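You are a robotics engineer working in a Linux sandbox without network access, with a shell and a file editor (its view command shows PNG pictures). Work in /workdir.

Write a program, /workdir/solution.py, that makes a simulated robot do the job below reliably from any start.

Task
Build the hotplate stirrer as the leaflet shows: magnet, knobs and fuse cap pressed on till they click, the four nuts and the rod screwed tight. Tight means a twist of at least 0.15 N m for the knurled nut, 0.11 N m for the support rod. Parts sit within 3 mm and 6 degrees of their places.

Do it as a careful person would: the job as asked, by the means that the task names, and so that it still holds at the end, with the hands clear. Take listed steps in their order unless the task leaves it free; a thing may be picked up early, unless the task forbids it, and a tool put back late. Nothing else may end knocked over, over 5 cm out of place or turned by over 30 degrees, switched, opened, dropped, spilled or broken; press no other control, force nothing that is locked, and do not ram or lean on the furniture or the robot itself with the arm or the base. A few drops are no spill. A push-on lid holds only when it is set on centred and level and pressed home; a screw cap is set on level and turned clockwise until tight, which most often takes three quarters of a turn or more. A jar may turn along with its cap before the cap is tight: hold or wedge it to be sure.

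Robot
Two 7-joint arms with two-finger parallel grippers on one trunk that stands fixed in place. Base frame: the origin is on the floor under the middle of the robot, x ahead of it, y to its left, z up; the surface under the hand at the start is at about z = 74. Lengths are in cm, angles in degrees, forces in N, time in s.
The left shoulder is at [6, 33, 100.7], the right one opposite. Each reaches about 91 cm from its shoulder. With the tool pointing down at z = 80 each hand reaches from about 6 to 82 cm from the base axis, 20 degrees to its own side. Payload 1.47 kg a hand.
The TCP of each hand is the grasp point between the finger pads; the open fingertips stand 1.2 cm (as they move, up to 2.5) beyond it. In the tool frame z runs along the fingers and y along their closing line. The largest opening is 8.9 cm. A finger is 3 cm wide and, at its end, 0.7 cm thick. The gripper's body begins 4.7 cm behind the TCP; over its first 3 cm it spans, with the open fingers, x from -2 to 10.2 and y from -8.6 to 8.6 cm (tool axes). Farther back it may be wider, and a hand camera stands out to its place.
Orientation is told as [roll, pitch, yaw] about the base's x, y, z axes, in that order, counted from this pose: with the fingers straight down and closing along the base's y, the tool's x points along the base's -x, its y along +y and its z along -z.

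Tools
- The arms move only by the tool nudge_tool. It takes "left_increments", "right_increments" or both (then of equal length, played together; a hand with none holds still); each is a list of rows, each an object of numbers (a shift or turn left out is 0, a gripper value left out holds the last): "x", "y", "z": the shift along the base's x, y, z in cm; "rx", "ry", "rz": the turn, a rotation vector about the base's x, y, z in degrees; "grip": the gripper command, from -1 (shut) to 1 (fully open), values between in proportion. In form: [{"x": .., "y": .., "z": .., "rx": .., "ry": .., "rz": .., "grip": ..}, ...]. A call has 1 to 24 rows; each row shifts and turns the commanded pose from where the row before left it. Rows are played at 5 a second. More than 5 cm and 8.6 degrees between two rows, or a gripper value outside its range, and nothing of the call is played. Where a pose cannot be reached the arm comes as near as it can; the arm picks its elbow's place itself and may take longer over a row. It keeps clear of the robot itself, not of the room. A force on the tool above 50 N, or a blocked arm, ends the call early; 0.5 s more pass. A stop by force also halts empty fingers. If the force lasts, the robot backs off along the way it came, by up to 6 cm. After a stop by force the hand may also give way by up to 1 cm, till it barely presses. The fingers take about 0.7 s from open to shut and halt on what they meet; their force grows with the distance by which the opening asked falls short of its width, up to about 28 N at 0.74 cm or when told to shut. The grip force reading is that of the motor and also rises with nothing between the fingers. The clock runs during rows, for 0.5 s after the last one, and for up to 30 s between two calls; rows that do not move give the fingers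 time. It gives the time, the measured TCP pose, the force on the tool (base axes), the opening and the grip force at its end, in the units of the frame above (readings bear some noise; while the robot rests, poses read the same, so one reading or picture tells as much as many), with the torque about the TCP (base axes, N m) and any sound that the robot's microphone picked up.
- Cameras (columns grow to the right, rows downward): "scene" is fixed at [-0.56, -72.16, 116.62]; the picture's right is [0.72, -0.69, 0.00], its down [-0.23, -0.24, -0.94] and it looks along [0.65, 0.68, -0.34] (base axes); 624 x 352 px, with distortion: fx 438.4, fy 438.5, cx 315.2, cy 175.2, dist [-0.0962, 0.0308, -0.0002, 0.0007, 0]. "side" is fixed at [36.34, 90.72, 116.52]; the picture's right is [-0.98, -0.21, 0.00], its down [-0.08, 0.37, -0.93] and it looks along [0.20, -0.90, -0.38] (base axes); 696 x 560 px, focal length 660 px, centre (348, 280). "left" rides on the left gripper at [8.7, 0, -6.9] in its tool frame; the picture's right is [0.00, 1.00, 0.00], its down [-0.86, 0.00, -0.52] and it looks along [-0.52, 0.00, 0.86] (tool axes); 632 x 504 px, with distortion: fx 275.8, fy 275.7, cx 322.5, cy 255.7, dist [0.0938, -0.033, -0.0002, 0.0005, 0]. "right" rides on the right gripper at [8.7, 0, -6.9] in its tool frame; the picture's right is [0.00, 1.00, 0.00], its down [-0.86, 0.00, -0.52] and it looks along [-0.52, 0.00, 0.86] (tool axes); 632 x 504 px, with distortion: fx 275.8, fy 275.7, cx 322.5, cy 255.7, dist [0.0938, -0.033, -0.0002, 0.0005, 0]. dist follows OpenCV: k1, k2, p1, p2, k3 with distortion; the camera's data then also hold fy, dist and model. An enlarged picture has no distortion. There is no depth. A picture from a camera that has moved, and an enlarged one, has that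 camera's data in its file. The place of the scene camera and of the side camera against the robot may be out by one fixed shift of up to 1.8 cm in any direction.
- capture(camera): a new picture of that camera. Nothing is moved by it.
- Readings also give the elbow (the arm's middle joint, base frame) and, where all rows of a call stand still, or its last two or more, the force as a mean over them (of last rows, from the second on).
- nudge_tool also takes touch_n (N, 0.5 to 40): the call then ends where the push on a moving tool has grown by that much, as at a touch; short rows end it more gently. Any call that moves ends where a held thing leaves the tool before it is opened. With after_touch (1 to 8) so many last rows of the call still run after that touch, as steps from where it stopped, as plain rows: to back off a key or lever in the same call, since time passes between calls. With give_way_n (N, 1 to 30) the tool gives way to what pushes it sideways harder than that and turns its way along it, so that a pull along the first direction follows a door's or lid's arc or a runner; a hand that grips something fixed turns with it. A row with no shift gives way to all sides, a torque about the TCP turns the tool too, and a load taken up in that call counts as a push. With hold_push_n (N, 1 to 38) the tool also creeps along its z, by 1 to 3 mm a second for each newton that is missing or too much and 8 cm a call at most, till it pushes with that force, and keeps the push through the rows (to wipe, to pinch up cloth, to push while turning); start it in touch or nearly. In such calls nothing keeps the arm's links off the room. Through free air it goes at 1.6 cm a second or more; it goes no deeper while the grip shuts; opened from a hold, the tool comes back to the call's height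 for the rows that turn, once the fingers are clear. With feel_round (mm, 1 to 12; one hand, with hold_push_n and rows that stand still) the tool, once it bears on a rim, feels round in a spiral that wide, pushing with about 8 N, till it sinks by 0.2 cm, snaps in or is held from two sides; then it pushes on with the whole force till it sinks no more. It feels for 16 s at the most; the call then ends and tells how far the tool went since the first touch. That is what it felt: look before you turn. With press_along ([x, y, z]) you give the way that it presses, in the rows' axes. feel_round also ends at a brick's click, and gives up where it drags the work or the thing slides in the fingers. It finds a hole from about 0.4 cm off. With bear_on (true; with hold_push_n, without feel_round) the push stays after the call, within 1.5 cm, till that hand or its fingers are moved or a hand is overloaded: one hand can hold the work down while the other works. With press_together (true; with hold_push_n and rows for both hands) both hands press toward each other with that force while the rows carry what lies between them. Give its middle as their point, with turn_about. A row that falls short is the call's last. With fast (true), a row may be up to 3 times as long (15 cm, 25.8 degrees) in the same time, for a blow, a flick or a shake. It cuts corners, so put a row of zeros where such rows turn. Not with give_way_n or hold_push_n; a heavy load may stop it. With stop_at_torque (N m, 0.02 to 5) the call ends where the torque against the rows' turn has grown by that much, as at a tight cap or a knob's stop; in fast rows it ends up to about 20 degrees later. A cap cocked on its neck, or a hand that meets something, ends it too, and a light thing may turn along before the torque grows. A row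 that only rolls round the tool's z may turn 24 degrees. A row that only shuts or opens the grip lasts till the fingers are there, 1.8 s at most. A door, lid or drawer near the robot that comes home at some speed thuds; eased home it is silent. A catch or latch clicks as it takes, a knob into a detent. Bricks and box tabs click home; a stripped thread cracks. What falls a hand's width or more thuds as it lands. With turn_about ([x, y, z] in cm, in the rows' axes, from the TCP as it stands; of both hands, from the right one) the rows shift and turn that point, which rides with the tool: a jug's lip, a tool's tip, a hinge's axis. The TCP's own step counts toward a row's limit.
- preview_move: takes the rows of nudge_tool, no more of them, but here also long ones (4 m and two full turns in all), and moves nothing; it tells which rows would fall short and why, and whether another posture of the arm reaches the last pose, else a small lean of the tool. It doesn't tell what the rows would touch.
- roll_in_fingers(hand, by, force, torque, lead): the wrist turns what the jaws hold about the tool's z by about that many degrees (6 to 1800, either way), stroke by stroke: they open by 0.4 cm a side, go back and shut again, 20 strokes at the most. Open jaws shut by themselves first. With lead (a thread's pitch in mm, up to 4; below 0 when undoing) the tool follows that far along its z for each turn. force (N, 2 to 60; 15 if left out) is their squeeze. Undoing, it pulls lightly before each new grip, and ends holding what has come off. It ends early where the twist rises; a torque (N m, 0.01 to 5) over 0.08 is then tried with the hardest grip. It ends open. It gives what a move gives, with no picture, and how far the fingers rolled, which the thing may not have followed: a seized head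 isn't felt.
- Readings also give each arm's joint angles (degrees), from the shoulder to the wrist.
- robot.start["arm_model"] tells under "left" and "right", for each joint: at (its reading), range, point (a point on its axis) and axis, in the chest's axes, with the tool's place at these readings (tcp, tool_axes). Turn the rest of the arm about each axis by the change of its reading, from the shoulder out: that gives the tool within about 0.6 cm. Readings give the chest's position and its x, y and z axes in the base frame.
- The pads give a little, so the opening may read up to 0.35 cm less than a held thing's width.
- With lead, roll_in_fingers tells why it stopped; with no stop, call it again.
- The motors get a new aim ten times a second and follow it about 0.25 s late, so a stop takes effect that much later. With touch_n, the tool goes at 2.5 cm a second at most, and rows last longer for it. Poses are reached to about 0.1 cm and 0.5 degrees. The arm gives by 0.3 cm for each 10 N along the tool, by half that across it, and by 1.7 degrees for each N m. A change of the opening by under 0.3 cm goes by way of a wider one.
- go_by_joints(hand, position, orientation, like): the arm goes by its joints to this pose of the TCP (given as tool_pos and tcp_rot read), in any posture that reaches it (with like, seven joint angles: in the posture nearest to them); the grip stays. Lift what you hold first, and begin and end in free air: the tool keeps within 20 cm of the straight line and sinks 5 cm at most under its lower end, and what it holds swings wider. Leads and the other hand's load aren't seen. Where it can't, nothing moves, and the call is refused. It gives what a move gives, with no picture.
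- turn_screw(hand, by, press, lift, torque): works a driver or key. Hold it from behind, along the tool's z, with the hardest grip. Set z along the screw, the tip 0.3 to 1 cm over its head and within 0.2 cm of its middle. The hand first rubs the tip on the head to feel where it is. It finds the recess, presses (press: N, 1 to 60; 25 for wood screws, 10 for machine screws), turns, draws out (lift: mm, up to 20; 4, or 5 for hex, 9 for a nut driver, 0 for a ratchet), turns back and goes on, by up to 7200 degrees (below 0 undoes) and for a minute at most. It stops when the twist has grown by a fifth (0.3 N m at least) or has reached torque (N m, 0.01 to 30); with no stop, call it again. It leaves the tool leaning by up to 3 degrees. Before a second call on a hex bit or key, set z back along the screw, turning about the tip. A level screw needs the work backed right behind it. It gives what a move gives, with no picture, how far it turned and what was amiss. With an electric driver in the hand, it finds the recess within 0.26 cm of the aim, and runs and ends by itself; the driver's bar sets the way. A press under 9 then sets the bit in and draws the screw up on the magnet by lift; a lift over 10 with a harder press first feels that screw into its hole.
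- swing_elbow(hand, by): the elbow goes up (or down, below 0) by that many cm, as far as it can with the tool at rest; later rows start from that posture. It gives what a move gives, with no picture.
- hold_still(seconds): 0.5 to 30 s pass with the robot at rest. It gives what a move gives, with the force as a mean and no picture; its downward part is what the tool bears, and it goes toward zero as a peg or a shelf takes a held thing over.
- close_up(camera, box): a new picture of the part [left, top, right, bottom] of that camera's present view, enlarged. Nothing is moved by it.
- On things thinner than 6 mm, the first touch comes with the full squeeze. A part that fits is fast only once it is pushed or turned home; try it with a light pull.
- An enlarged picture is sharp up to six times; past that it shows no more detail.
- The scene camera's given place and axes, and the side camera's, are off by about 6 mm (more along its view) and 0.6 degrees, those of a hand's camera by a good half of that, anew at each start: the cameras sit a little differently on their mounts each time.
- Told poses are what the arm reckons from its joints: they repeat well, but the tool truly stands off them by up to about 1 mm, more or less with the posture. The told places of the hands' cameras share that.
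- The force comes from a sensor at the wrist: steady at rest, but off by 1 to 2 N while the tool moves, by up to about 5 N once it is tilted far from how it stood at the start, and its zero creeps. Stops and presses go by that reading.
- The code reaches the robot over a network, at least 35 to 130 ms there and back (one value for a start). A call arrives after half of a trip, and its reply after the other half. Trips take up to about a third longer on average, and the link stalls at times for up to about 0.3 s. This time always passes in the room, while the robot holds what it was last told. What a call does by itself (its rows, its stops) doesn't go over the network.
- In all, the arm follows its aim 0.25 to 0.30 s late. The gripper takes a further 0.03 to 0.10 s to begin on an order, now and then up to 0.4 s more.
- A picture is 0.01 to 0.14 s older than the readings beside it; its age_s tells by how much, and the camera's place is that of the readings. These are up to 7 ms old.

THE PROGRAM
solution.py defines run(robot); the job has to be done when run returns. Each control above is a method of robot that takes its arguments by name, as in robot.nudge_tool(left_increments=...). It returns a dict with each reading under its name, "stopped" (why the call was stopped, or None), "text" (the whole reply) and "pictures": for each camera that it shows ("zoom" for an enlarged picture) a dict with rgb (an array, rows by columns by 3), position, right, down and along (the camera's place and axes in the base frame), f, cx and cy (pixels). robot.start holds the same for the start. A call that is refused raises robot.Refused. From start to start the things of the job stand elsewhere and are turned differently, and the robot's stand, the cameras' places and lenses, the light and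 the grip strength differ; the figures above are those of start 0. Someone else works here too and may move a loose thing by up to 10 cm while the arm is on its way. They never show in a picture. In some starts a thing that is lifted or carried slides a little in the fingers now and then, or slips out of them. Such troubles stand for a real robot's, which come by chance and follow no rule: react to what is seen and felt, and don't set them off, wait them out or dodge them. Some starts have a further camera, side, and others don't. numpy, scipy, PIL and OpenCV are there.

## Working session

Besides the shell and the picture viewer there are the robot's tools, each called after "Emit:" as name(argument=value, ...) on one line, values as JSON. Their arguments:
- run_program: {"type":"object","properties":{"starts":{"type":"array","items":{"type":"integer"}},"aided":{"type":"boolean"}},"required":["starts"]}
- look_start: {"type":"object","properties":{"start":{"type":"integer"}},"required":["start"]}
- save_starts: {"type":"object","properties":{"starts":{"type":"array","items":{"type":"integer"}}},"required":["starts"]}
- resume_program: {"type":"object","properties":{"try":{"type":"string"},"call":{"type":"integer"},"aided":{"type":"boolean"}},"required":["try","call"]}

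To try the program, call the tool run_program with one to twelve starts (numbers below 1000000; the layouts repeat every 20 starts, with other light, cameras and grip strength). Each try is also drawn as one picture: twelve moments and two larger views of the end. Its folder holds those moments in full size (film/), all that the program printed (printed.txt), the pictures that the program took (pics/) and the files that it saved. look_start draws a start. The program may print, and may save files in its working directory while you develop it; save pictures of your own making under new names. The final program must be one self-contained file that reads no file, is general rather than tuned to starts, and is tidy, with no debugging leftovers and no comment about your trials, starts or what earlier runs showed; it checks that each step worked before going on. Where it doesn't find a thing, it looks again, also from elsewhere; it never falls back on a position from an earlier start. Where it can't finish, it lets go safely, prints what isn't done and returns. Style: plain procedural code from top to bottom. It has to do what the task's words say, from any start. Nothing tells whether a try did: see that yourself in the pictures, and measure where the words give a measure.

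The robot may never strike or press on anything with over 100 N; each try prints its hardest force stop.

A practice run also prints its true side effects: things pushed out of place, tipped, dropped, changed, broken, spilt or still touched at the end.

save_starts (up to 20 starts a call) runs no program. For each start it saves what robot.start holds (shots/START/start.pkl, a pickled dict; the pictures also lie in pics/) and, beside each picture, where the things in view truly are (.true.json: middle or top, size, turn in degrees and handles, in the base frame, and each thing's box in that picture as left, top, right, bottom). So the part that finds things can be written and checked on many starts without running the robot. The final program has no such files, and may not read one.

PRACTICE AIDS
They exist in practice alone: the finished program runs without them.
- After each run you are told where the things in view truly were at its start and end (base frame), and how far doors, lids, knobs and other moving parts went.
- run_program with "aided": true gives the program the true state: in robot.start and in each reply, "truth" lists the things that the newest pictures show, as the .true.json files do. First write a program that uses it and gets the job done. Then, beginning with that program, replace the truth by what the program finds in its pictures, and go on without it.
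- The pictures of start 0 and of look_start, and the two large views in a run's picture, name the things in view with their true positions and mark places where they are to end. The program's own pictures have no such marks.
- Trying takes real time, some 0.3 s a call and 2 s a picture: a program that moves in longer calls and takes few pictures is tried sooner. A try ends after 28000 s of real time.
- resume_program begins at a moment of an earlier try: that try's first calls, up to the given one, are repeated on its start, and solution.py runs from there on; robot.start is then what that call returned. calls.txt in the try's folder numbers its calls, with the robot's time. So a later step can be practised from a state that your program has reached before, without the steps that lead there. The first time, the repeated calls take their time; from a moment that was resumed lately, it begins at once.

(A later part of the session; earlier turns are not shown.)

Emit:
run_program(starts=[101,102,103,104,107,125,126,129])

```text
start 101: the program ran to its end; ended at 168 s after 70 calls; force stops 0; side effects: none; picture: runs/033_start101/film.png
truly, at the start (base frame, cm): hotplate housing middle [62.9, 8.1, 78.7], turned -94.0 degrees; stirrer motor middle [74.4, -7.1, 76.6], turned 146.0 degrees; circuit board middle [44.8, -13.5, 76.5], turned -1.0 degrees; control panel middle [70.4, -29.5, 76.1], turned -90.0 degrees; fuse middle [56.4, 31.0, 76.2], turned -89.0 degrees; heat shield middle [51.7, 44.0, 76.7], turned -89.0 degrees; ceramic spacer middle [53.8, -30.0, 75.6], turned -46.0 degrees; ceramic spacer middle [77.0, -18.6, 74.7], turned 91.0 degrees; ceramic spacer middle [55.3, -9.6, 75.6], turned 73.0 degrees; ceramic spacer middle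 [71.3, -14.8, 75.6], turned 130.0 degrees; heater plate middle [68.7, 44.2, 76.9], turned -89.0 degrees; white top plate middle [68.9, 27.2, 77.4], turned -89.0 degrees; ring magnet middle [88.3, -30.9, 74.5], turned 95.0 degrees; red knob middle [45.4, -22.1, 75.5], turned 91.0 degrees; blue knob middle [44.7, 4.8, 74.9], turned -22.0 degrees; fuse cap middle [41.9, 31.4, 75.0], turned 69.0 degrees
truly, at the end (base frame, cm): hotplate housing middle [62.9, 8.1, 78.7], turned -94.0 degrees; stirrer motor middle [74.4, -7.1, 76.6], turned 146.0 degrees; circuit board middle [44.8, -13.5, 76.5], turned -1.0 degrees; control panel middle [70.4, -29.5, 76.1], turned -90.0 degrees; fuse middle [56.4, 31.0, 76.2], turned -89.0 degrees; heat shield middle [51.7, 44.0, 76.7], turned -89.0 degrees; ceramic spacer middle [53.8, -30.0, 75.6], turned -46.0 degrees; ceramic spacer middle [77.0, -18.6, 74.7], turned 91.0 degrees; ceramic spacer middle [55.3, -9.6, 75.6], turned 73.0 degrees; ceramic spacer middle [71.3, -14.8, 75.6], turned 130.0 degrees; heater plate middle [68.7, 44.2, 76.9], turned -89.0 degrees; white top plate middle [69.0, 27.4, 77.4], turned -91.0 degrees; ring magnet middle [88.3, -30.9, 74.5], turned 95.0 degrees; red knob middle [45.4, -22.1, 75.5], turned 91.0 degrees; blue knob middle [44.7, 4.8, 74.9], turned -22.0 degrees; fuse cap middle [41.9, 31.4, 75.0], turned 69.0 degrees
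robot time 168, real 299, cpu 66, calls 70, MB 207

start 102: the program ran to its end; ended at 246 s after 98 calls; force stops 0; side effects: hp rod on the floor; picture: runs/033_start102/film.png
truly, at the start (base frame, cm): hotplate housing middle [58.5, 1.6, 78.7], turned -92.0 degrees; stirrer motor middle [77.7, -15.2, 76.4], turned 97.0 degrees; circuit board middle [62.0, -33.5, 77.3], turned -90.0 degrees; control panel middle [71.6, -33.5, 76.1], turned -90.0 degrees; fuse middle [54.3, 27.4, 76.2], turned -88.0 degrees; heat shield middle [49.4, 40.3, 76.7], turned -88.0 degrees; ceramic spacer middle [44.2, -14.8, 75.6], turned -52.0 degrees; ceramic spacer middle [53.2, -39.1, 75.6], turned 89.0 degrees; ceramic spacer middle [44.1, -23.5, 75.6], turned -96.0 degrees; ceramic spacer middle [57.9, -14.1, 75.6], turned 95.0 degrees; heater plate middle [66.4, 40.8, 76.9], turned -88.0 degrees; white top plate middle [66.9, 23.8, 77.4], turned -88.0 degrees; ring magnet middle [73.6, -21.6, 75.1], turned 100.0 degrees; red knob middle [42.5, -33.6, 75.3], turned 96.0 degrees; blue knob middle [83.8, -31.3, 74.9], turned -170.0 degrees; fuse cap middle [88.8, 27.9, 75.0], turned 63.0 degrees
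truly, at the end (base frame, cm): hotplate housing middle [58.5, 1.6, 78.7], turned -92.0 degrees; stirrer motor middle [77.7, -15.2, 76.4], turned 97.0 degrees; circuit board middle [62.0, -33.5, 77.3], turned -90.0 degrees; control panel middle [71.6, -33.5, 76.1], turned -90.0 degrees; fuse middle [54.3, 27.4, 76.2], turned -88.0 degrees; heat shield middle [49.4, 40.3, 76.7], turned -88.0 degrees; ceramic spacer middle [44.2, -14.8, 75.6], turned -52.0 degrees; ceramic spacer middle [53.2, -39.1, 75.6], turned 89.0 degrees; ceramic spacer middle [44.1, -23.5, 75.6], turned -96.0 degrees; ceramic spacer middle [57.9, -14.1, 75.6], turned 95.0 degrees; heater plate middle [66.4, 40.8, 76.9], turned -88.0 degrees; white top plate middle [66.9, 23.8, 77.4], turned -88.0 degrees; ring magnet middle [73.6, -21.6, 75.1], turned 100.0 degrees; red knob middle [42.5, -33.6, 75.3], turned 96.0 degrees; blue knob middle [83.8, -31.3, 74.9], turned -170.0 degrees; fuse cap middle [88.8, 27.9, 75.0], turned 63.0 degrees
robot time 246, real 441, cpu 81, calls 98, MB 209

start 103: the program ran to its end; ended at 167 s after 69 calls; force stops 0; side effects: none; picture: runs/033_start103/film.png
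truly, at the start (base frame, cm): hotplate housing middle [51.4, 13.5, 78.7], turned -89.0 degrees; stirrer motor middle [73.1, -15.9, 76.1], turned -104.0 degrees; circuit board middle [47.8, -17.2, 77.3], turned -17.0 degrees; control panel middle [65.5, -26.4, 75.8], turned -175.0 degrees; fuse middle [47.0, 37.4, 76.2], turned -88.0 degrees; heat shield middle [42.2, 50.3, 76.7], turned -88.0 degrees; ceramic spacer middle [49.5, -1.0, 75.6], turned -64.0 degrees; ceramic spacer middle [64.9, -6.8, 75.6], turned -69.0 degrees; ceramic spacer middle [32.3, -28.9, 74.7], turned -88.0 degrees; ceramic spacer middle [31.2, -3.2, 75.0], turned -16.0 degrees; heater plate middle [59.1, 50.7, 76.9], turned -88.0 degrees; white top plate middle [59.6, 33.7, 77.4], turned -88.0 degrees; ring magnet middle [40.3, -9.6, 75.1], turned -9.0 degrees; red knob middle [43.6, -3.0, 75.5], turned 66.0 degrees; blue knob middle [59.4, -1.6, 75.5], turned 59.0 degrees; fuse cap middle [36.7, 28.4, 75.6], turned 105.0 degrees
truly, at the end (base frame, cm): hotplate housing middle [51.4, 13.5, 78.7], turned -89.0 degrees; stirrer motor middle [73.1, -15.9, 76.1], turned -104.0 degrees; circuit board middle [47.8, -17.2, 77.3], turned -17.0 degrees; control panel middle [65.5, -26.4, 75.8], turned -175.0 degrees; fuse middle [47.0, 37.4, 76.2], turned -88.0 degrees; heat shield middle [42.2, 50.3, 76.7], turned -88.0 degrees; ceramic spacer middle [49.5, -1.0, 75.6], turned -64.0 degrees; ceramic spacer middle [64.9, -6.8, 75.6], turned -69.0 degrees; ceramic spacer middle [32.3, -28.9, 74.7], turned -88.0 degrees; ceramic spacer middle [31.2, -3.2, 75.0], turned -16.0 degrees; heater plate middle [59.1, 50.7, 76.9], turned -88.0 degrees; white top plate middle [59.7, 33.9, 77.4],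 turned -90.0 degrees; ring magnet middle [40.3, -9.6, 75.1], turned -9.0 degrees; red knob middle [43.6, -3.0, 75.5], turned 66.0 degrees; blue knob middle [59.4, -1.6, 75.5], turned 59.0 degrees; fuse cap middle [36.7, 28.4, 75.6], turned 105.0 degrees
robot time 167, real 323, cpu 69, calls 69, MB 207

start 104: the program ran to its end; ended at 200 s after 92 calls; force stops 0; side effects: none; picture: runs/033_start104/film.png
truly, at the start (base frame, cm): hotplate housing middle [46.0, -3.0, 78.7], turned -90.0 degrees; stirrer motor middle [56.5, -19.5, 76.6], turned -90.0 degrees; circuit board middle [44.6, -48.3, 76.7], turned -140.0 degrees; control panel middle [65.0, -37.2, 75.5], turned 38.0 degrees; fuse middle [42.4, 20.4, 76.2], turned -89.0 degrees; heat shield middle [37.8, 33.3, 76.7], turned -89.0 degrees; ceramic spacer middle [33.2, -37.5, 75.6], turned -123.0 degrees; ceramic spacer middle [49.3, -38.7, 75.6], turned 78.0 degrees; ceramic spacer middle [29.4, -33.1, 75.6], turned -139.0 degrees; ceramic spacer middle [62.6, -18.0, 74.7], turned -86.0 degrees; heater plate middle [54.8, 33.5, 76.9], turned -89.0 degrees; white top plate middle [55.0, 16.5, 77.4], turned -89.0 degrees; ring magnet middle [59.3, -26.0, 75.1], turned -108.0 degrees; red knob middle [46.5, -15.5, 75.5], turned -46.0 degrees; blue knob middle [28.1, -22.9, 75.4], turned 76.0 degrees; fuse cap middle [27.4, -5.8, 75.0], turned 114.0 degrees
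truly, at the end (base frame, cm): hotplate housing middle [46.0, -3.0, 78.7], turned -90.0 degrees; stirrer motor middle [56.5, -19.5, 76.6], turned -90.0 degrees; circuit board middle [44.6, -48.3, 76.7], turned -140.0 degrees; control panel middle [65.0, -37.2, 75.5], turned 38.0 degrees; fuse middle [42.4, 20.4, 76.2], turned -89.0 degrees; heat shield middle [37.4, 35.3, 76.7], turned -84.0 degrees; ceramic spacer middle [33.2, -37.5, 75.6], turned -123.0 degrees; ceramic spacer middle [49.3, -38.7, 75.6], turned 78.0 degrees; ceramic spacer middle [29.4, -33.1, 75.6], turned -139.0 degrees; ceramic spacer middle [62.6, -18.0, 74.7], turned -86.0 degrees; heater plate middle [54.8, 33.6, 76.9], turned -89.0 degrees; white top plate middle [54.9, 16.6, 77.4], turned -89.0 degrees; ring magnet middle [59.3, -26.0, 75.1], turned -108.0 degrees; red knob middle [46.5, -15.5, 75.5], turned -46.0 degrees; blue knob middle [28.1, -22.9, 75.4], turned 76.0 degrees; fuse cap middle [27.4, -5.8, 75.0], turned 114.0 degrees
robot time 200, real 366, cpu 73, calls 92, MB 206

start 107: the program ran to its end; ended at 156 s after 66 calls; force stops 0; side effects: none; picture: runs/033_start107/film.png
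truly, at the start (base frame, cm): hotplate housing middle [67.1, -7.4, 78.7], turned -89.0 degrees; stirrer motor middle [76.5, -24.5, 76.6], turned -90.0 degrees; circuit board middle [67.1, -51.0, 76.9], turned 93.0 degrees; control panel middle [83.4, -45.6, 75.2], turned 68.0 degrees; fuse middle [58.8, 15.8, 76.2], turned -88.0 degrees; heat shield middle [53.9, 28.7, 76.7], turned -88.0 degrees; ceramic spacer middle [51.7, -21.6, 75.6], turned 19.0 degrees; ceramic spacer middle [83.4, -32.2, 74.7], turned 94.0 degrees; ceramic spacer middle [78.3, -32.3, 75.6], turned 72.0 degrees; ceramic spacer middle [56.1, -18.6, 75.0], turned 140.0 degrees; heater plate middle [70.9, 29.2, 76.9], turned -88.0 degrees; white top plate middle [71.4, 12.2, 77.4], turned -88.0 degrees; ring magnet middle [71.8, -30.9, 75.1], turned -7.0 degrees; red knob middle [47.9, -43.9, 75.3], turned 91.0 degrees; blue knob middle [59.0, -50.2, 75.5], turned 131.0 degrees; fuse cap middle [50.3, -12.5, 75.0], turned -45.0 degrees
truly, at the end (base frame, cm): hotplate housing middle [67.1, -7.4, 78.7], turned -89.0 degrees; stirrer motor middle [76.5, -24.5, 76.6], turned -90.0 degrees; circuit board middle [67.1, -51.0, 76.9], turned 93.0 degrees; control panel middle [83.4, -45.6, 75.2], turned 68.0 degrees; fuse middle [58.8, 15.8, 76.2], turned -88.0 degrees; heat shield middle [53.9, 28.7, 76.7], turned -88.0 degrees; ceramic spacer middle [51.7, -21.6, 75.6], turned 19.0 degrees; ceramic spacer middle [83.4, -32.2, 74.7], turned 94.0 degrees; ceramic spacer middle [78.3, -32.3, 75.6], turned 72.0 degrees; ceramic spacer middle [56.1, -18.6, 75.0], turned 140.0 degrees; heater plate middle [70.9, 29.2, 76.9], turned -88.0 degrees; white top plate middle [71.4, 12.2, 77.4], turned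 -89.0 degrees; ring magnet middle [71.8, -30.9, 75.1], turned -7.0 degrees; red knob middle [47.9, -43.9, 75.3], turned 91.0 degrees; blue knob middle [59.0, -50.2, 75.5], turned 131.0 degrees; fuse cap middle [50.3, -12.5, 75.0], turned -45.0 degrees
robot time 156, real 299, cpu 63, calls 66, MB 207

start 125: the program ran to its end; ended at 198 s after 80 calls; force stops 0; side effects: none; picture: runs/033_start125/film.png
truly, at the start (base frame, cm): hotplate housing middle [57.4, 2.3, 78.7], turned -84.0 degrees; stirrer motor middle [55.9, -14.2, 76.6], turned 68.0 degrees; circuit board middle [53.0, -43.4, 76.4], turned -13.0 degrees; control panel middle [71.9, -32.5, 75.5], turned 79.0 degrees; fuse middle [52.6, 26.5, 76.2], turned -89.0 degrees; heat shield middle [47.8, 39.4, 76.7], turned -89.0 degrees; ceramic spacer middle [35.9, -8.1, 75.0], turned 152.0 degrees; ceramic spacer middle [40.3, -13.8, 75.6], turned -68.0 degrees; ceramic spacer middle [70.8, -16.3, 75.6], turned 60.0 degrees; ceramic spacer middle [57.5, -27.3, 75.6], turned 176.0 degrees; heater plate middle [64.8, 39.7, 76.9], turned -89.0 degrees; white top plate middle [65.2, 22.7, 77.4], turned -89.0 degrees; ring magnet middle [64.7, -21.1, 75.1], turned -13.0 degrees; red knob middle [36.1, -26.7, 74.9], turned 145.0 degrees; blue knob middle [44.2, -30.5, 75.5], turned -114.0 degrees; fuse cap middle [39.1, 24.4, 75.3], turned 76.0 degrees
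truly, at the end (base frame, cm): hotplate housing middle [57.4, 2.3, 78.7], turned -84.0 degrees; stirrer motor middle [55.9, -14.2, 76.6], turned 68.0 degrees; circuit board middle [53.0, -43.4, 76.4], turned -13.0 degrees; control panel middle [71.9, -32.5, 75.5], turned 79.0 degrees; fuse middle [52.5, 26.4, 76.2], turned -89.0 degrees; heat shield middle [47.8, 39.3, 76.7], turned -89.0 degrees; ceramic spacer middle [35.9, -8.1, 75.0], turned 152.0 degrees; ceramic spacer middle [40.3, -13.8, 75.6], turned -68.0 degrees; ceramic spacer middle [70.8, -16.3, 75.6], turned 60.0 degrees; ceramic spacer middle [57.5, -27.3, 75.6], turned 176.0 degrees; heater plate middle [64.8, 39.7, 76.9], turned -89.0 degrees; white top plate middle [65.1, 22.7, 77.4], turned -89.0 degrees; ring magnet middle [64.7, -21.1, 75.1], turned -13.0 degrees; red knob middle [36.1, -26.7, 74.9], turned 145.0 degrees; blue knob middle [44.2, -30.5, 75.5], turned -114.0 degrees; fuse cap middle [38.9, 24.1, 75.3], turned 79.0 degrees
robot time 198, real 373, cpu 53, calls 80, MB 207

start 126: the program ran to its end; ended at 173 s after 72 calls; force stops 0; side effects: none; picture: runs/033_start126/film.png
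truly, at the start (base frame, cm): hotplate housing middle [61.1, 7.3, 78.7], turned -92.0 degrees; stirrer motor middle [66.8, -14.4, 76.6], turned -35.0 degrees; circuit board middle [65.9, -31.2, 77.3], turned -114.0 degrees; control panel middle [80.9, -27.6, 75.1], turned 119.0 degrees; fuse middle [57.7, 31.9, 76.2], turned -88.0 degrees; heat shield middle [52.8, 44.8, 76.7], turned -88.0 degrees; ceramic spacer middle [77.9, 7.0, 75.0], turned -30.0 degrees; ceramic spacer middle [49.0, -8.2, 75.6], turned 34.0 degrees; ceramic spacer middle [53.6, -32.5, 75.6], turned 145.0 degrees; ceramic spacer middle [51.2, -23.6, 75.6], turned -178.0 degrees; heater plate middle [69.8, 45.3, 76.9], turned -88.0 degrees; white top plate middle [70.3, 28.3, 77.4], turned -88.0 degrees; ring magnet middle [57.4, -17.7, 75.1], turned -88.0 degrees; red knob middle [40.6, -9.1, 74.9], turned 111.0 degrees; blue knob middle [65.7, -5.8, 75.5], turned -165.0 degrees; fuse cap middle [42.1, 37.9, 75.0], turned 163.0 degrees
truly, at the end (base frame, cm): hotplate housing middle [61.1, 7.3, 78.7], turned -92.0 degrees; stirrer motor middle [66.8, -14.4, 76.6], turned -35.0 degrees; circuit board middle [65.9, -31.2, 77.3], turned -114.0 degrees; control panel middle [80.9, -27.6, 75.1], turned 119.0 degrees; fuse middle [57.7, 31.9, 76.2], turned -88.0 degrees; heat shield middle [52.8, 44.8, 76.7], turned -88.0 degrees; ceramic spacer middle [77.9, 7.0, 75.0], turned -30.0 degrees; ceramic spacer middle [49.0, -8.2, 75.6], turned 34.0 degrees; ceramic spacer middle [53.6, -32.5, 75.6], turned 145.0 degrees; ceramic spacer middle [51.2, -23.6, 75.6], turned -178.0 degrees; heater plate middle [69.8, 45.3, 76.9], turned -88.0 degrees; white top plate middle [70.3, 28.3, 77.4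], turned -88.0 degrees; ring magnet middle [57.4, -17.7, 75.1], turned -88.0 degrees; red knob middle [40.6, -9.1, 74.9], turned 111.0 degrees; blue knob middle [65.7, -5.8, 75.5], turned -165.0 degrees; fuse cap middle [42.1, 37.9, 75.0], turned 163.0 degrees
robot time 173, real 307, cpu 66, calls 72, MB 209

start 129: the program ran to its end; ended at 274 s after 113 calls; force stops 0; side effects: none; picture: runs/033_start129/film.png
truly, at the start (base frame, cm): hotplate housing middle [56.2, 2.6, 78.7], turned -87.0 degrees; stirrer motor middle [77.0, -25.8, 76.1], turned 32.0 degrees; circuit board middle [51.6, -37.4, 77.0], turned -173.0 degrees; control panel middle [66.6, -33.5, 76.1], turned -90.0 degrees; fuse middle [51.9, 25.7, 76.2], turned -85.0 degrees; heat shield middle [46.3, 38.3, 76.7], turned -85.0 degrees; ceramic spacer middle [66.4, -12.5, 75.6], turned 163.0 degrees; ceramic spacer middle [54.0, -19.3, 75.6], turned -18.0 degrees; ceramic spacer middle [39.5, -12.8, 75.6], turned -101.0 degrees; ceramic spacer middle [46.9, -28.1, 75.6], turned -15.0 degrees; heater plate middle [63.2, 39.8, 76.9], turned -85.0 degrees; white top plate middle [64.7, 22.8, 77.4], turned -85.0 degrees; ring magnet middle [72.1, -15.1, 75.0], turned -76.0 degrees; red knob middle [38.9, 4.9, 74.9], turned -165.0 degrees; blue knob middle [61.5, -16.1, 75.5], turned 44.0 degrees; fuse cap middle [46.4, 21.1, 75.6], turned 149.0 degrees
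truly, at the end (base frame, cm): hotplate housing middle [56.2, 2.6, 78.7], turned -87.0 degrees; stirrer motor middle [77.0, -25.8, 76.1], turned 32.0 degrees; circuit board middle [51.6, -37.4, 77.0], turned -173.0 degrees; control panel middle [66.6, -33.5, 76.1], turned -90.0 degrees; fuse middle [51.9, 25.7, 76.2], turned -85.0 degrees; heat shield middle [46.6, 37.9, 76.7], turned -89.0 degrees; ceramic spacer middle [66.4, -12.5, 75.6], turned 163.0 degrees; ceramic spacer middle [54.0, -19.3, 75.6], turned -18.0 degrees; ceramic spacer middle [39.5, -12.8, 75.6], turned -101.0 degrees; ceramic spacer middle [46.9, -28.1, 75.6], turned -15.0 degrees; heater plate middle [63.2, 39.8, 76.9], turned -85.0 degrees; white top plate middle [64.9, 23.0, 77.4], turned -84.0 degrees; ring magnet middle [72.1, -15.1, 75.0], turned -76.0 degrees; red knob middle [38.9, 4.9, 74.9], turned -165.0 degrees; blue knob middle [61.5, -16.1, 75.5], turned 44.0 degrees; fuse cap middle [45.8, 20.6, 75.6], turned 149.0 degrees
robot time 274, real 486, cpu 95, calls 113, MB 206
```

```bash
cd /workdir; for s in 101 102 103 104 107 125 126 129; do echo == $s; sed -n '/DROPPED/,$p' runs/033_start$s/trace.txt | grep -E "DROPPED|toppled|foot|plan|TROUBLE|LOST|UPRIGHT|check_hold|feel_round|inspect|forget" | cut -c1-175 | sed 's/moved.*//'; done
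```

```text
== 101
[41 104 179] DROPPED rod 3 8 [63.63 17.63 98.5 ]
[42 106 181] TROUBLE the rod has left the fingers
[48 114 199] inspect #4 rod [66.98 13.59 75.77] yaw 0.0 tilt 0.0 support 0.21 
[48 114 207] toppled #5 rod [67.12 16.38 84.21] yaw -20.0 tilt 29.3 support 0.43 
[48 114 207] foot [62.27 18.15 75.01] way -20.04444900891372 cpu 7.803704451999998
[52 128 228] inspect #6 rod [66.84 17.93 82.83] yaw 0.0 tilt 0.0 support 0.21 
[52 128 233] toppled #7 rod [69.64 16.75 75.12] yaw -6.7 tilt 89.5 support 0.65 
[52 128 233] foot [59.09 17.11 75.03] way -1.97900881939655 cpu 3.9431647489999975
[52 128 233] plan None cpu 0.1
[52 128 233] TROUBLE the rod cannot be taken where it lies
[58 142 252] inspect #8 rod [70.87 17.57 80.6 ] yaw -0.0 tilt 0.0 support 0.17 
[58 142 258] toppled #9 rod [69.62 17.01 74.87] yaw -177.9 tilt 91.1 support 0.61 
[58 142 258] foot [59.08 17.36 75.07] way -1.9423174151035372 cpu 3.675518645000004
[58 142 258] plan None cpu 0.1
[58 142 258] TROUBLE the rod cannot be taken where it lies
[64 155 275] inspect #10 rod [70.23 19.19 82.57] yaw 0.0 tilt 0.0 support 0.20 
[64 155 279] toppled #11 rod [69.78 17.38 75.3 ] yaw 4.6 tilt 89.5 support 0.61 
[64 155 279] foot [59.24 17.64 75.2 ] way -1.4126495887843242 cpu 3.843483155999998
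[64 155 279] plan None cpu 0.1
[64 155 279] TROUBLE the rod cannot be taken where it lies
[70 168 294] inspect #12 rod [71.56 16.71 80.78] yaw 0.0 tilt 0.0 support 0.25 
[70 168 299] toppled #13 rod [69.65 16.87 74.42] yaw 178.1 tilt 95.4 support 0.55 
[70 168 299] foot [59.16 17.4  75.41] way -2.8848134787392268 cpu 4.210562878999994
[70 168 299] plan None cpu 0.1
[70 168 299] TROUBLE the rod cannot be taken where it lies
== 102
[36 88 160] DROPPED rod 5 11 [ 56.94  15.76 103.47]
[37 89 162] TROUBLE the rod has left the fingers
[43 95 174] inspect #4 rod [57.01 15.29 94.66] yaw -0.0 tilt 0.0 support 0.32 
[43 95 194] toppled #5 rod [58.88 11.78 76.9 ] yaw -64.4 tilt 83.4 support 0.65 
[43 95 194] foot [52.62 20.18 75.69] way -53.31155184071557 cpu 8.539677340999994
[47 112 212] inspect #6 rod [57.61  9.1  73.78] yaw -0.0 tilt 0.0 support 0.30 
[47 112 222] toppled #7 rod [57.9  11.3  77.65] yaw -49.7 tilt 76.2 support 0.72 
[47 112 222] foot [52.36 19.92 75.13] way -57.280422326393285 cpu 4.454412926000003
[47 112 229] plan left cost 6.4 lean 55 drop 0.00 take [57.25 13.3  79.21] w318 put [50.7  20.4  83.55] w316 cpu 2.9
[62 149 281] check_hold #8 rod [52.47 19.3  88.15] yaw -29.9 tilt 0.6 support 0.62 
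[62 149 281] check_hold #9 rod [52.56 19.26 88.09] yaw -29.9 tilt 0.7 support 0.56 
[62 149 281] check_hold #10 rod [52.62 19.23 88.01] yaw -29.9 tilt 1.4 support 0.60 
[62 149 281] check_hold #11 rod [52.7  19.16 88.27] yaw -29.9 tilt 5.6 support 0.66 
[65 172 329]    . nudge 5 {'hold_push_n': 4, 'feel_round': 6} l [50.09, 20.34, 83.12] [-0.9, -55.3, -29.2] F[-1.36, 1.4, 1.17] T[-0.17, -0.2, -0.07] w0.97/23 q[-1, 3, 13, 149,
[73 183 349] inspect #12 rod [52.86 20.02 84.38] yaw -0.0 tilt 0.0 support 0.28 
[73 183 357] toppled #13 rod [53.44  1.82 80.01] yaw -90.0 tilt 61.3 support 0.51 
[73 183 357] foot [53.4  11.08 74.94] way -89.73445175936044 cpu 8.26141475
[77 198 373] inspect #14 rod [53.8  -0.38 72.76] yaw -0.0 tilt 0.0 support 0.27 
[77 198 376] toppled #15 rod [50.14  0.23 73.84] yaw 88.8 tilt 98.2 support 0.71 
[77 198 376] foot [50.57 10.67 75.34] way -92.38051599354175 cpu 3.1821272940000043
[77 198 376] plan None cpu 0.2
[77 198 376] TROUBLE the rod cannot be taken where it lies
[83 208 390] inspect #16 rod [47.94  2.45 76.08] yaw -0.0 tilt 0.0 support 0.28 
[83 208 393] toppled #17 rod [45.61 -0.11 79.56] yaw -110.5 tilt 65.5 support 0.44 
[83 208 393] foot [47.73  9.26 75.19] way -102.77032067903744 cpu 2.4930512189999945
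[83 208 400] plan right cost 6.6 lean 15 drop 0.00 take [43.91 -6.82 83.41] w91 put [51.86 19.2  93.04] w36 cpu 6.8
[92 238 428] TROUBLE the fingers missed the rod
[98 246 438] inspect #18 rod [45.64  2.2  84.4 ] yaw -0.0 tilt 0.0 support 0.23 
[98 246 441] toppled #19 rod [56.48  2.36 74.67] yaw 170.4 tilt 92.1 support 0.44 
[98 246 441] foot [45.97  3.27 75.05] way -4.987759493172053 cpu 2.6343505020000038
[98 246 441] plan None cpu 0.1
[98 246 441] TROUBLE the rod cannot be taken where it lies
== 103
[40 104 184] DROPPED rod 6 11 [ 52.64  24.78 103.45]
[41 106 186] TROUBLE the rod has left the fingers
[47 112 196] inspect #4 rod [47.42 20.79 73.22] yaw -0.0 tilt 0.0 support 0.23 
[47 112 204] toppled #5 rod [58.65 25.82 75.02] yaw 169.9 tilt 92.8 support 0.72 
[47 112 204] foot [48.28 27.71 75.54] way -10.353522779279952 cpu 7.833526680999999
[51 126 223] inspect #6 rod [56.96 26.35 72.28] yaw 0.0 tilt 0.0 support 0.20 
[51 126 233] toppled #7 rod [58.7  25.59 76.34] yaw -7.4 tilt 84.8 support 0.61 
[51 126 234] foot [48.42 27.78 75.39] way -11.99744236957697 cpu 4.331284129000004
[51 126 239] plan None cpu 2.0
[51 126 239] TROUBLE the rod cannot be taken where it lies
[57 141 260] inspect #8 rod [57.6  25.46 75.76] yaw -0.0 tilt 0.0 support 0.16 
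[57 141 272] toppled #9 rod [58.59 26.   74.69] yaw 170.0 tilt 95.7 support 0.85 
[57 141 272] foot [48.23 27.72 75.74] way -9.412103990753227 cpu 4.5566426069999935
[57 141 273] plan None cpu 0.2
[57 141 273] TROUBLE the rod cannot be taken where it lies
[63 154 291] inspect #10 rod [58.36 23.02 81.25] yaw 0.0 tilt 0.0 support 0.19 
[63 154 299] toppled #11 rod [58.56 26.02 74.66] yaw 170.1 tilt 96.4 support 0.81 
[63 154 299] foot [48.21 27.68 75.85] way -9.113960700799424 cpu 4.590274899999997
[63 154 300] plan None cpu 0.1
[63 154 300] TROUBLE the rod cannot be taken where it lies
[69 167 318] inspect #12 rod [56.69 23.87 74.98] yaw -0.0 tilt 0.0 support 0.23 
[69 167 323] toppled #13 rod [58.58 25.98 74.8 ] yaw 170.1 tilt 95.8 support 0.79 
[69 167 323] foot [48.22 27.66 75.87] way -9.250816748260519 cpu 4.286133435000011
[69 167 323] plan None cpu 0.2
[69 167 323] TROUBLE the rod cannot be taken where it lies
== 104
[42 92 161] DROPPED rod 4 11 [ 42.87  10.91 103.49]
[43 94 164] TROUBLE the rod has left the fingers
[49 100 178] inspect #4 rod [ 37.63   8.38 103.76] yaw 0.0 tilt 0.0 support 0.14 
[49 100 198] toppled #5 rod [29.77  7.6  73.79] yaw -9.9 tilt 93.2 support 0.66 
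[49 100 198] foot [40.13  5.69 74.38] way 169.53909250409484 cpu 8.842241301999998
[53 118 221] inspect #6 rod [30.19  7.38 75.75] yaw -0.0 tilt 0.0 support 0.29 
[53 118 227] toppled #7 rod [29.68  7.87 74.58] yaw -10.1 tilt 93.0 support 0.69 
[53 118 227] foot [40.04  5.93 75.14] way 169.40278032220942 cpu 3.045527296000003
[53 118 228] plan None cpu 0.1
[53 118 228] TROUBLE the rod cannot be taken where it lies
[59 130 246] inspect #8 rod [27.49  8.   69.1 ] yaw 0.0 tilt 0.0 support 0.39 
[59 130 253] toppled #9 rod [29.79  8.   74.35] yaw -10.0 tilt 96.0 support 0.54 
[59 130 253] foot [40.14  6.25 75.45] way 170.39591655705053 cpu 3.526362640000002
[59 130 253] plan None cpu 0.1
[59 130 253] TROUBLE the rod cannot be taken where it lies
[65 142 269] inspect #10 rod [28.16  7.64 64.02] yaw -0.0 tilt 0.0 support 0.28 
[65 142 272] toppled #11 rod [29.65  8.29 75.85] yaw 153.6 tilt 85.2 support 0.54 
[65 142 272] foot [39.89  5.9  74.97] way 166.87482170181525 cpu 3.1051502010000007
[65 142 273] plan left cost 7.2 lean 55 drop 0.00 take [31.24  7.36 77.71] w233 put [40.52 14.48 83.55] w264 cpu 0.6
[77 168 308] check_hold #12 rod [40.63 12.49 88.  ] yaw -90.2 tilt 0.7 support 0.36 
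[77 168 308] check_hold #13 rod [40.53 10.58 87.58] yaw -90.2 tilt 14.9 support 0.45 
[77 168 308] check_hold #14 rod [40.53 10.74 87.64] yaw -90.2 tilt 15.8 support 0.43 
[77 168 308] check_hold #15 rod [40.59 11.85 88.06] yaw -90.2 tilt 13.4 support 0.56 
[88 186 337] inspect #16 rod [42.16 10.93 87.57] yaw 0.0 tilt 0.0 support 0.15 
[88 186 345] toppled #17 rod [43.18 14.95 84.56] yaw 50.2 tilt 23.8 support 0.56 
[88 186 345] foot [40.87 11.39 74.91] way 56.9658777200472 cpu 8.333332726000002
[92 200 361] inspect #18 rod [42.18 13.28 87.52] yaw 0.0 tilt 0.0 support 0.22 
[92 200 365] toppled #19 rod [41.21 21.55 74.39] yaw -91.2 tilt 95.7 support 0.54 
[92 200 365] foot [40.62 11.06 75.44] way 86.81940878343424 cpu 4.049931848
[92 200 366] plan None cpu 0.3
[92 200 366] TROUBLE the rod cannot be taken where it lies
== 107
[37 91 161] DROPPED rod 3 6 [64.58  4.38 99.8 ]
[38 92 164] TROUBLE the rod has left the fingers
[44 100 176] inspect #4 rod [69.59  1.36 74.79] yaw 0.0 tilt 0.0 support 0.36 
[44 100 188] toppled #5 rod [71.67  2.04 74.58] yaw 178.7 tilt 91.4 support 0.48 
[44 100 188] foot [61.14  1.54 74.83] way 2.704425425969911 cpu 7.750811235999997
[48 116 207] inspect #6 rod [70.14  1.4  73.81] yaw -0.0 tilt 0.0 support 0.24 
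[48 116 213] toppled #7 rod [71.59  2.18 74.84] yaw 179.2 tilt 91.6 support 0.64 
[48 116 213] foot [61.05  1.61 75.13] way 3.1164129202537687 cpu 3.8095864999999947
[48 116 214] plan None cpu 0.1
[48 116 214] TROUBLE the rod cannot be taken where it lies
[54 130 234] inspect #8 rod [70.43  4.74 83.58] yaw -0.2 tilt 0.0 support 0.23 
[54 130 243] toppled #9 rod [71.51  2.25 74.74] yaw 177.8 tilt 91.2 support 0.60 
[54 130 243] foot [60.98  1.59 74.96] way 3.544656013473743 cpu 3.7518251600000028
[54 130 243] plan None cpu 0.1
[54 130 243] TROUBLE the rod cannot be taken where it lies
[60 143 263] inspect #10 rod [73.06  0.16 74.85] yaw -0.0 tilt 0.0 support 0.23 
[60 143 270] toppled #11 rod [71.54  2.28 75.1 ] yaw -0.5 tilt 89.4 support 0.75 
[60 143 271] foot [61.01  1.64 74.98] way 3.473261246750797 cpu 3.5950750689999964
[60 143 271] plan None cpu 0.1
[60 143 271] TROUBLE the rod cannot be taken where it lies
[66 156 291] inspect #12 rod [71.55  1.03 76.57] yaw -0.0 tilt 0.0 support 0.17 
[66 156 299] toppled #13 rod [71.56  2.2  74.97] yaw 12.9 tilt 89.9 support 0.62 
[66 156 299] foot [61.02  1.65 74.94] way 2.97807462375792 cpu 4.142064388999998
[66 156 299] plan None cpu 0.1
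[66 156 299] TROUBLE the rod cannot be taken where it lies
== 125
[36 88 164] DROPPED rod 3 11 [ 53.3   17.08 100.95]
[37 88 165] TROUBLE the rod has left the fingers
[43 94 178] inspect #4 rod [51.42 14.23 99.47] yaw 0.1 tilt 0.0 support 0.19 
[43 94 191] toppled #5 rod [41.41 27.08 75.08] yaw -20.2 tilt 96.4 support 0.74 
[43 94 191] foot [51.34 23.73 76.26] way 161.38593646178307 cpu 8.526759553000002
[47 110 209] inspect #6 rod [40.2  25.36 83.32] yaw -0.0 tilt 0.0 support 0.23 
[47 110 214] toppled #7 rod [41.8  27.32 73.96] yaw -20.1 tilt 100.5 support 0.60 
[47 110 214] foot [51.52 23.7  75.89] way 159.57842983266286 cpu 3.5459667459999977
[47 110 215] plan None cpu 0.1
[47 110 215] TROUBLE the rod cannot be taken where it lies
[53 122 232] inspect #8 rod [40.44 25.6  71.9 ] yaw -0.0 tilt 0.0 support 0.19 
[53 122 241] toppled #9 rod [41.36 27.02 75.25] yaw -15.3 tilt 91.7 support 0.68 
[53 122 241] foot [51.42 23.86 75.56] way 162.53232343429076 cpu 3.8137551010000053
[53 122 244] plan right cost 10.0 lean 55 drop 0.00 take [43.4  26.38 77.82] w89 put [50.19 16.07 82.93] w123 cpu 0.6
[67 158 297] check_hold #10 rod [50.92 18.55 88.11] yaw -105.3 tilt 0.3 support 0.91 
[70 180 349]    . nudge 5 {'hold_push_n': 4, 'feel_round': 6} r [50.05, 16.7, 82.96] [0.2, 55.5, -104.9] F[0.17, 1.76, 2.72] T[-0.24, 0.03, -0.01] w0.99/28 q[-1, 53, 43, 114, 
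[80 198 373] inspect #11 rod [50.78 18.47 85.29] yaw -0.0 tilt 0.0 support 0.76 
[80 198 373] UPRIGHT [50.78 18.47 74.6 ] 0.005604123456188804
== 126
[38 100 175] DROPPED rod 7 11 [ 64.05  17.53 103.48]
[39 102 177] TROUBLE the rod has left the fingers
[45 108 189] inspect #4 rod [59.93 13.33 96.92] yaw -0.1 tilt 0.0 support 0.22 
[45 108 197] toppled #5 rod [56.9   4.8  76.67] yaw -104.6 tilt 84.4 support 0.41 
[45 108 197] foot [57.43 15.29 75.63] way -92.9025373566194 cpu 7.398904680000001
[49 122 214] inspect #6 rod [56.75  2.45 82.43] yaw 0.0 tilt 0.0 support 0.43 
[49 122 218] toppled #7 rod [65.47 13.38 82.65] yaw -40.2 tilt 42.4 support 0.54 
[49 122 218] foot [60.5  18.48 74.87] way -45.752522444349324 cpu 3.0340960039999985
[49 122 222] plan left cost 5.7 lean 35 drop 0.00 take [63.73 13.36 82.42] w30 put [54.92 25.   84.17] w309 cpu 1.6
[54 139 239] TROUBLE the fingers missed the rod
[60 147 252] inspect #8 rod [69.42 18.98 56.83] yaw -0.0 tilt 0.0 support 0.26 
[60 147 260] toppled #9 rod [72.59 19.67 75.02] yaw -177.0 tilt 91.9 support 0.79 
[60 147 260] foot [62.07 18.92 75.37] way 4.078993809774318 cpu 4.244002850999998
[60 147 261] plan None cpu 0.1
[60 147 261] TROUBLE the rod cannot be taken where it lies
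[66 160 282] inspect #10 rod [74.58 20.17 69.67] yaw -0.0 tilt 0.0 support 0.19 
[66 160 285] toppled #11 rod [72.62 19.74 74.92] yaw -171.6 tilt 92.7 support 0.78 
[66 160 285] foot [62.11 18.96 75.42] way 4.240877529542534 cpu 3.8155491360000013
[66 160 286] plan None cpu 0.1
[66 160 286] TROUBLE the rod cannot be taken where it lies
[72 173 303] inspect #12 rod [74.33 18.76 74.37] yaw 0.0 tilt 0.0 support 0.18 
[72 173 306] toppled #13 rod [72.57 19.75 74.91] yaw -168.9 tilt 91.7 support 0.79 
[72 173 306] foot [62.05 19.02 75.22] way 3.967254299566364 cpu 3.7273077919999906
[72 173 307] plan None cpu 0.1
[72 173 307] TROUBLE the rod cannot be taken where it lies
== 129
[37 85 152] DROPPED rod 5 11 [ 55.35  14.85 103.5 ]
[38 86 154] TROUBLE the rod has left the fingers
[44 92 166] inspect #4 rod [ 51.85  10.28 100.2 ] yaw 0.1 tilt 0.0 support 0.26 
[44 92 183] toppled #5 rod [58.96 14.4  77.99] yaw -60.0 tilt 74.2 support 0.60 
[44 92 183] foot [53.94 23.22 75.12] way -60.37211554725364 cpu 8.670439803999997
[48 107 202] inspect #6 rod [56.39 13.71 82.99] yaw 0.0 tilt 0.0 support 0.17 
[48 107 207] toppled #7 rod [58.93 14.46 77.94] yaw -60.0 tilt 74.1 support 0.67 
[48 107 207] foot [53.92 23.28 75.04] way -60.38229343016807 cpu 4.7683407780000024
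[48 107 223] plan left cost 8.0 lean 45 drop 0.00 take [59.67 13.17 80.77] w142 put [51.74 15.51 87.36] w320 cpu 8.7
[58 144 272] check_hold #8 rod [50.88 17.73 88.46] yaw -59.8 tilt 0.6 support 0.27 
[58 144 272] check_hold #9 rod [50.17 18.8  88.33] yaw -59.8 tilt 14.8 support 0.45 
[58 144 272] check_hold #10 rod [50.56 18.12 88.72] yaw -59.6 tilt 7.3 support 0.48 
[58 144 272] check_hold #11 rod [50.51 18.16 88.24] yaw -59.7 tilt 7.1 support 0.36 
[74 167 303] inspect #12 rod [50.3  19.3  90.81] yaw 0.0 tilt 0.0 support 0.21 
[74 167 313] toppled #13 rod [52.37 -1.18 76.79] yaw -91.1 tilt 82.8 support 0.47 
[74 167 313] foot [51.62  9.26 75.46] way -85.87810636011959 cpu 9.654711317000007
[78 185 333] inspect #14 rod [52.18 -1.48 67.81] yaw -0.0 tilt 0.0 support 0.41 
[78 185 335] toppled #15 rod [46.07 22.49 76.12] yaw 125.0 tilt 86.4 support 0.57 
[78 185 335] foot [53.3  14.83 75.45] way 133.34969585383678 cpu 2.597287097000006
[78 185 339] plan left cost 7.6 lean 45 drop 0.00 take [44.27 24.39 78.08] w113 put [49.32 18.78 87.89] w314 cpu 3.5
[89 214 375] check_hold #16 rod [50.5  17.35 88.13] yaw -45.2 tilt 0.4 support 0.53 
[89 214 376] check_hold #17 rod [51.14 16.71 87.25] yaw -45.2 tilt 0.7 support 0.70 
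[89 214 376] check_hold #18 rod [50.98 16.87 87.38] yaw -45.2 tilt 1.1 support 0.63 
[89 214 376] check_hold #19 rod [51.13 16.73 87.42] yaw -45.2 tilt 2.4 support 0.64 
[95 237 425]    . nudge 5 {'hold_push_n': 4, 'feel_round': 6} l [48.44, 20.15, 89.98] [-0.7, -45.8, -44.8] F[0.25, 1.8, 1.36] T[-0.44, 0.11, -0.21] w1.00/28 q[29, -12, -14, 15
[103 248 445] inspect #20 rod [49.91 19.34 91.28] yaw -0.0 tilt 0.0 support 0.21 
[103 248 452] toppled #21 rod [52.36 -1.58 77.  ] yaw -90.4 tilt 76.8 support 0.41 
[103 248 452] foot [51.55  8.65 74.59] way -85.49620872223953 cpu 7.423667132999995
[107 263 467] inspect #22 rod [52.97 -1.96 75.93] yaw 0.0 tilt 0.0 support 0.24 
[107 263 469] toppled #23 rod [62.91  0.2  74.46] yaw 140.9 tilt 93.0 support 0.49 
[107 263 469] foot [54.61  6.68 75.01] way -37.990010911112854 cpu 2.447869019999999
[107 263 469] plan None cpu 0.1
[107 263 469] TROUBLE the rod cannot be taken where it lies
[113 274 482] inspect #24 rod [62.93  6.1  60.57] yaw 0.0 tilt 0.0 support 0.00 
[113 274 485] toppled #25 rod [53.89 12.39 74.64] yaw -74.6 tilt 91.1 support 0.62 
[113 274 485] foot [58.44  2.87 74.84] way 115.55659800111454 cpu 3.147318061000007
[113 274 486] plan None cpu 0.6
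[113 274 486] TROUBLE the rod cannot be taken where it lies
```

```bash
cd /workdir; cp -r src tmp/src_033_rod; cp tmp/src_032/*.py src/; awk 'length>128 {print FILENAME":"FNR": "length": "$0}' src/*.py
```

```text
src/10_shapes.py:80: 129:         blocks=[(-16.5, 16.5, -16.5, 16.5, 0, MAT), (-12, -5, 5, 12, 0, 2.2), (5, 12, 5, 12, 0, 2.2), (5, 12, -12, -5, 0, 4.1)]),
src/10_shapes.py:91: 133:     solids = np.array(shape.get('blocks', []) + [(x - r, x + r, y - r, y + r, z0, z1) for x, y, r, z0, z1 in shape.get('posts', [])])
src/20_fit.py:212: 129:         points, push, offset, weight, found = map(np.concatenate, zip(*[edge_pulls(view, shape, pose, width) for view in views]))
src/20_fit.py:242: 138:             view['camera'] = view['tool'] @ pose_of(step[:3], turn(np.degrees(step[3:6]))) @ np.linalg.solve(view['tool'], view['camera'])
src/30_find.py:176: 131:         guesses = [centred(kind, middle, turn(tilt * direction(way))) for tilt in (4, 7, 10) for way in range(0, 360, 120 // tilt)]
src/30_find.py:177: 131:         leaning = best_fit(views, shape, best_of(scan_together(views, shape, guesses, 3.0, 0.2), 5), [0.5, 0.5, 0.5, 3, 3, 3], 0.3)
src/30_find.py:183: 140:         guesses = [shifted(start, rise * sight / sight[2]) for start in (pose, guesses[0]) for rise in (-1.2, -0.8, -0.4, 0, 0.4, 0.8, 1.2)]
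src/30_find.py:202: 130:     eyes = [(local(end, view['camera'][:3, 3]) - [0, 0, height], view, index) for view in views for index, end in enumerate(ends)]
src/40_room.py:88: 137:         for x0, x1, y0, y1, _, top in shape['blocks'] + [(a - r, a + r, b - r, b + r, 0, z) for a, b, r, _, z in shape.get('posts', ())]:
src/50_move.py:163: 133:         follow(job, hand, [within_reach(job, hand, pose) for pose in between(tool, shifted(tool, [0, 0, height - tool[2, 3]]), 3.0)])
src/50_move.py:170: 133:             return note(job, job['robot'].go_by_joints(hand=hand, position=pose[:3, 3].tolist(), orientation=orientation, like=like))
src/50_move.py:209: 134:         centre = np.clip(lens['f'] * flat * (1 + lens['dist'][0] * min(flat @ flat, 1)) + [lens['cx'], lens['cy']], half, size - half)
src/50_move.py:225: 130:     marks = carry(thing['pose'], [[0.7 * x, 0.7 * y, 0.3 + 0.6 * z] for x in bounds[:2] for y in bounds[2:4] for z in bounds[4:]])
src/50_move.py:226: 135:     others = [other for other in all_but(job, thing) if gap(other['pose'][:3, 3], middle) < 22 and other['pose'][2, 3] < middle[2] + 9]
src/60_plan.py:54: 142:     ways = [(turn([side * 90, 0, 0]) @ DOWN, length) for side in (1, -1)] + [(turn([0, side * 90, 0]) @ DOWN, 2 * radius) for side in (1, -1)]
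src/60_plan.py:75: 137:     return 0.5 * max(0, 4 - spare) + max(0, abs(wound - 175) - 145) / 20 + abs(wound - wanted) / 300 + 1 + tool[2, 2] + across + failures
src/60_plan.py:84: 131:         if (carry(tool, points[:, :3])[:, 2] - points[:, 3]).min() > TABLE and arm_room(job, hand, tool, points, things).min() > 0:
src/60_plan.py:116: 131:     free = room_at([dict(other, pose=shifted(other['pose'], [0, 0, 9])) for other in standing], cells + [0, 0, 10], 0 * ground) > 1
src/60_plan.py:122: 137:     costs = 0.35 * np.maximum(0, bounds[1] + 3 - clear.ravel()) + 0.3 * np.maximum(0, far - 16) + gap(cells.T, thing['pose'][:3, 3]) / 50
src/60_plan.py:145: 135:     rod_hands = [hand for hand in SIDE if hand == 'left' or (rods and reach_over(job, hand, carry(rods[0]['pose'], [0, 0, 20])) > 2.5)]
src/60_plan.py:159: 133:         if (x, y) == (0, 0) or (ground_at(job, carry(pose, foot)).max() == TABLE and carry(pose, foot)[:, 0].min() > table_edge - 2):
src/60_plan.py:160: 142:             cost = sum(weight * max(0, 3 - max(reach_over(job, hand, carry(pose, seat)) for hand in hands)) for hands, seat, weight in wishes)
src/70_handle.py:32: 131:             travel(job, hand, within_reach(job, hand, pointing_down(job, hand, [x, y * SIDE[hand], z] + aside, wound, lean)), 8.88)
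src/70_handle.py:99: 135:     hands = sorted(SIDE, key=lambda hand: (hand not in hands, max(60, gap(middle, job['shoulder'][hand])) + 3 * (hand != job['hand'])))
src/70_handle.py:100: 130:     hand, tools = next(((hand, tools) for hand in hands if len(tools := viewpoints(job, hand, thing, distance)) == 2), (None, ()))
src/70_handle.py:203: 131:     lying = [(cost, centred(kind, carry(pose, [0, 0, BOUNDS[kind][1]]), pose[:3, :3] @ turn([0, 90, 0]))) for cost, pose in places]
src/70_handle.py:229: 129:     view = look(job, held['hand'], middle_of(kind, guess), np.linalg.norm(BOUNDS[kind][1::2] * [1, 1, 0.5]) + 1.5, held['thing'])
src/70_handle.py:231: 137:     pose, support = fit([view], shape, guess, [0.15, 0.05, 0.04, swivel, swivel, swivel], 0.7 if kind == 'shield' else 0.2, tool[:3, :3])
src/80_top.py:24: 142:         if cost < 12 and all(spare_reach(job, hand, tool) > 1.3 and arm_room(job, hand, tool, points, things).min() > need for tool in tools):
src/80_top.py:35: 139:         corners = [start, raised, shifted(hover, [share * (start[0, 3] - seat[0, 3]), aside, 0.5]), shifted(hover, [0, aside, 0.5]), hover]
src/80_top.py:76: 131:         stopped = play_both(job, dict(left=rows, right=rows), hold_push_n=SQUEEZE, press_together=True, turn_about=middle.tolist())
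src/80_top.py:96: 130:     radii, heights = np.interp(rows, [3, 10, 34, 68], [0, 0.35, 0.42, 0]), np.interp(rows, [0, 5, 24, 36], [1.1, 0.7, 0.3, -0.15])
src/80_top.py:173: 134:     views = [dict(view, hidden_by=view['hidden_by'][:1] + [(SHAPES[thing['kind']], thing['pose']) for thing in all_but(job, housing)])
src/90_job.py:103: 132:         tool = best_tool(job, hand, options, 100, hand_points(0), [thing for thing in job['things'] if thing['kind'] != kind], 9)[1]
```

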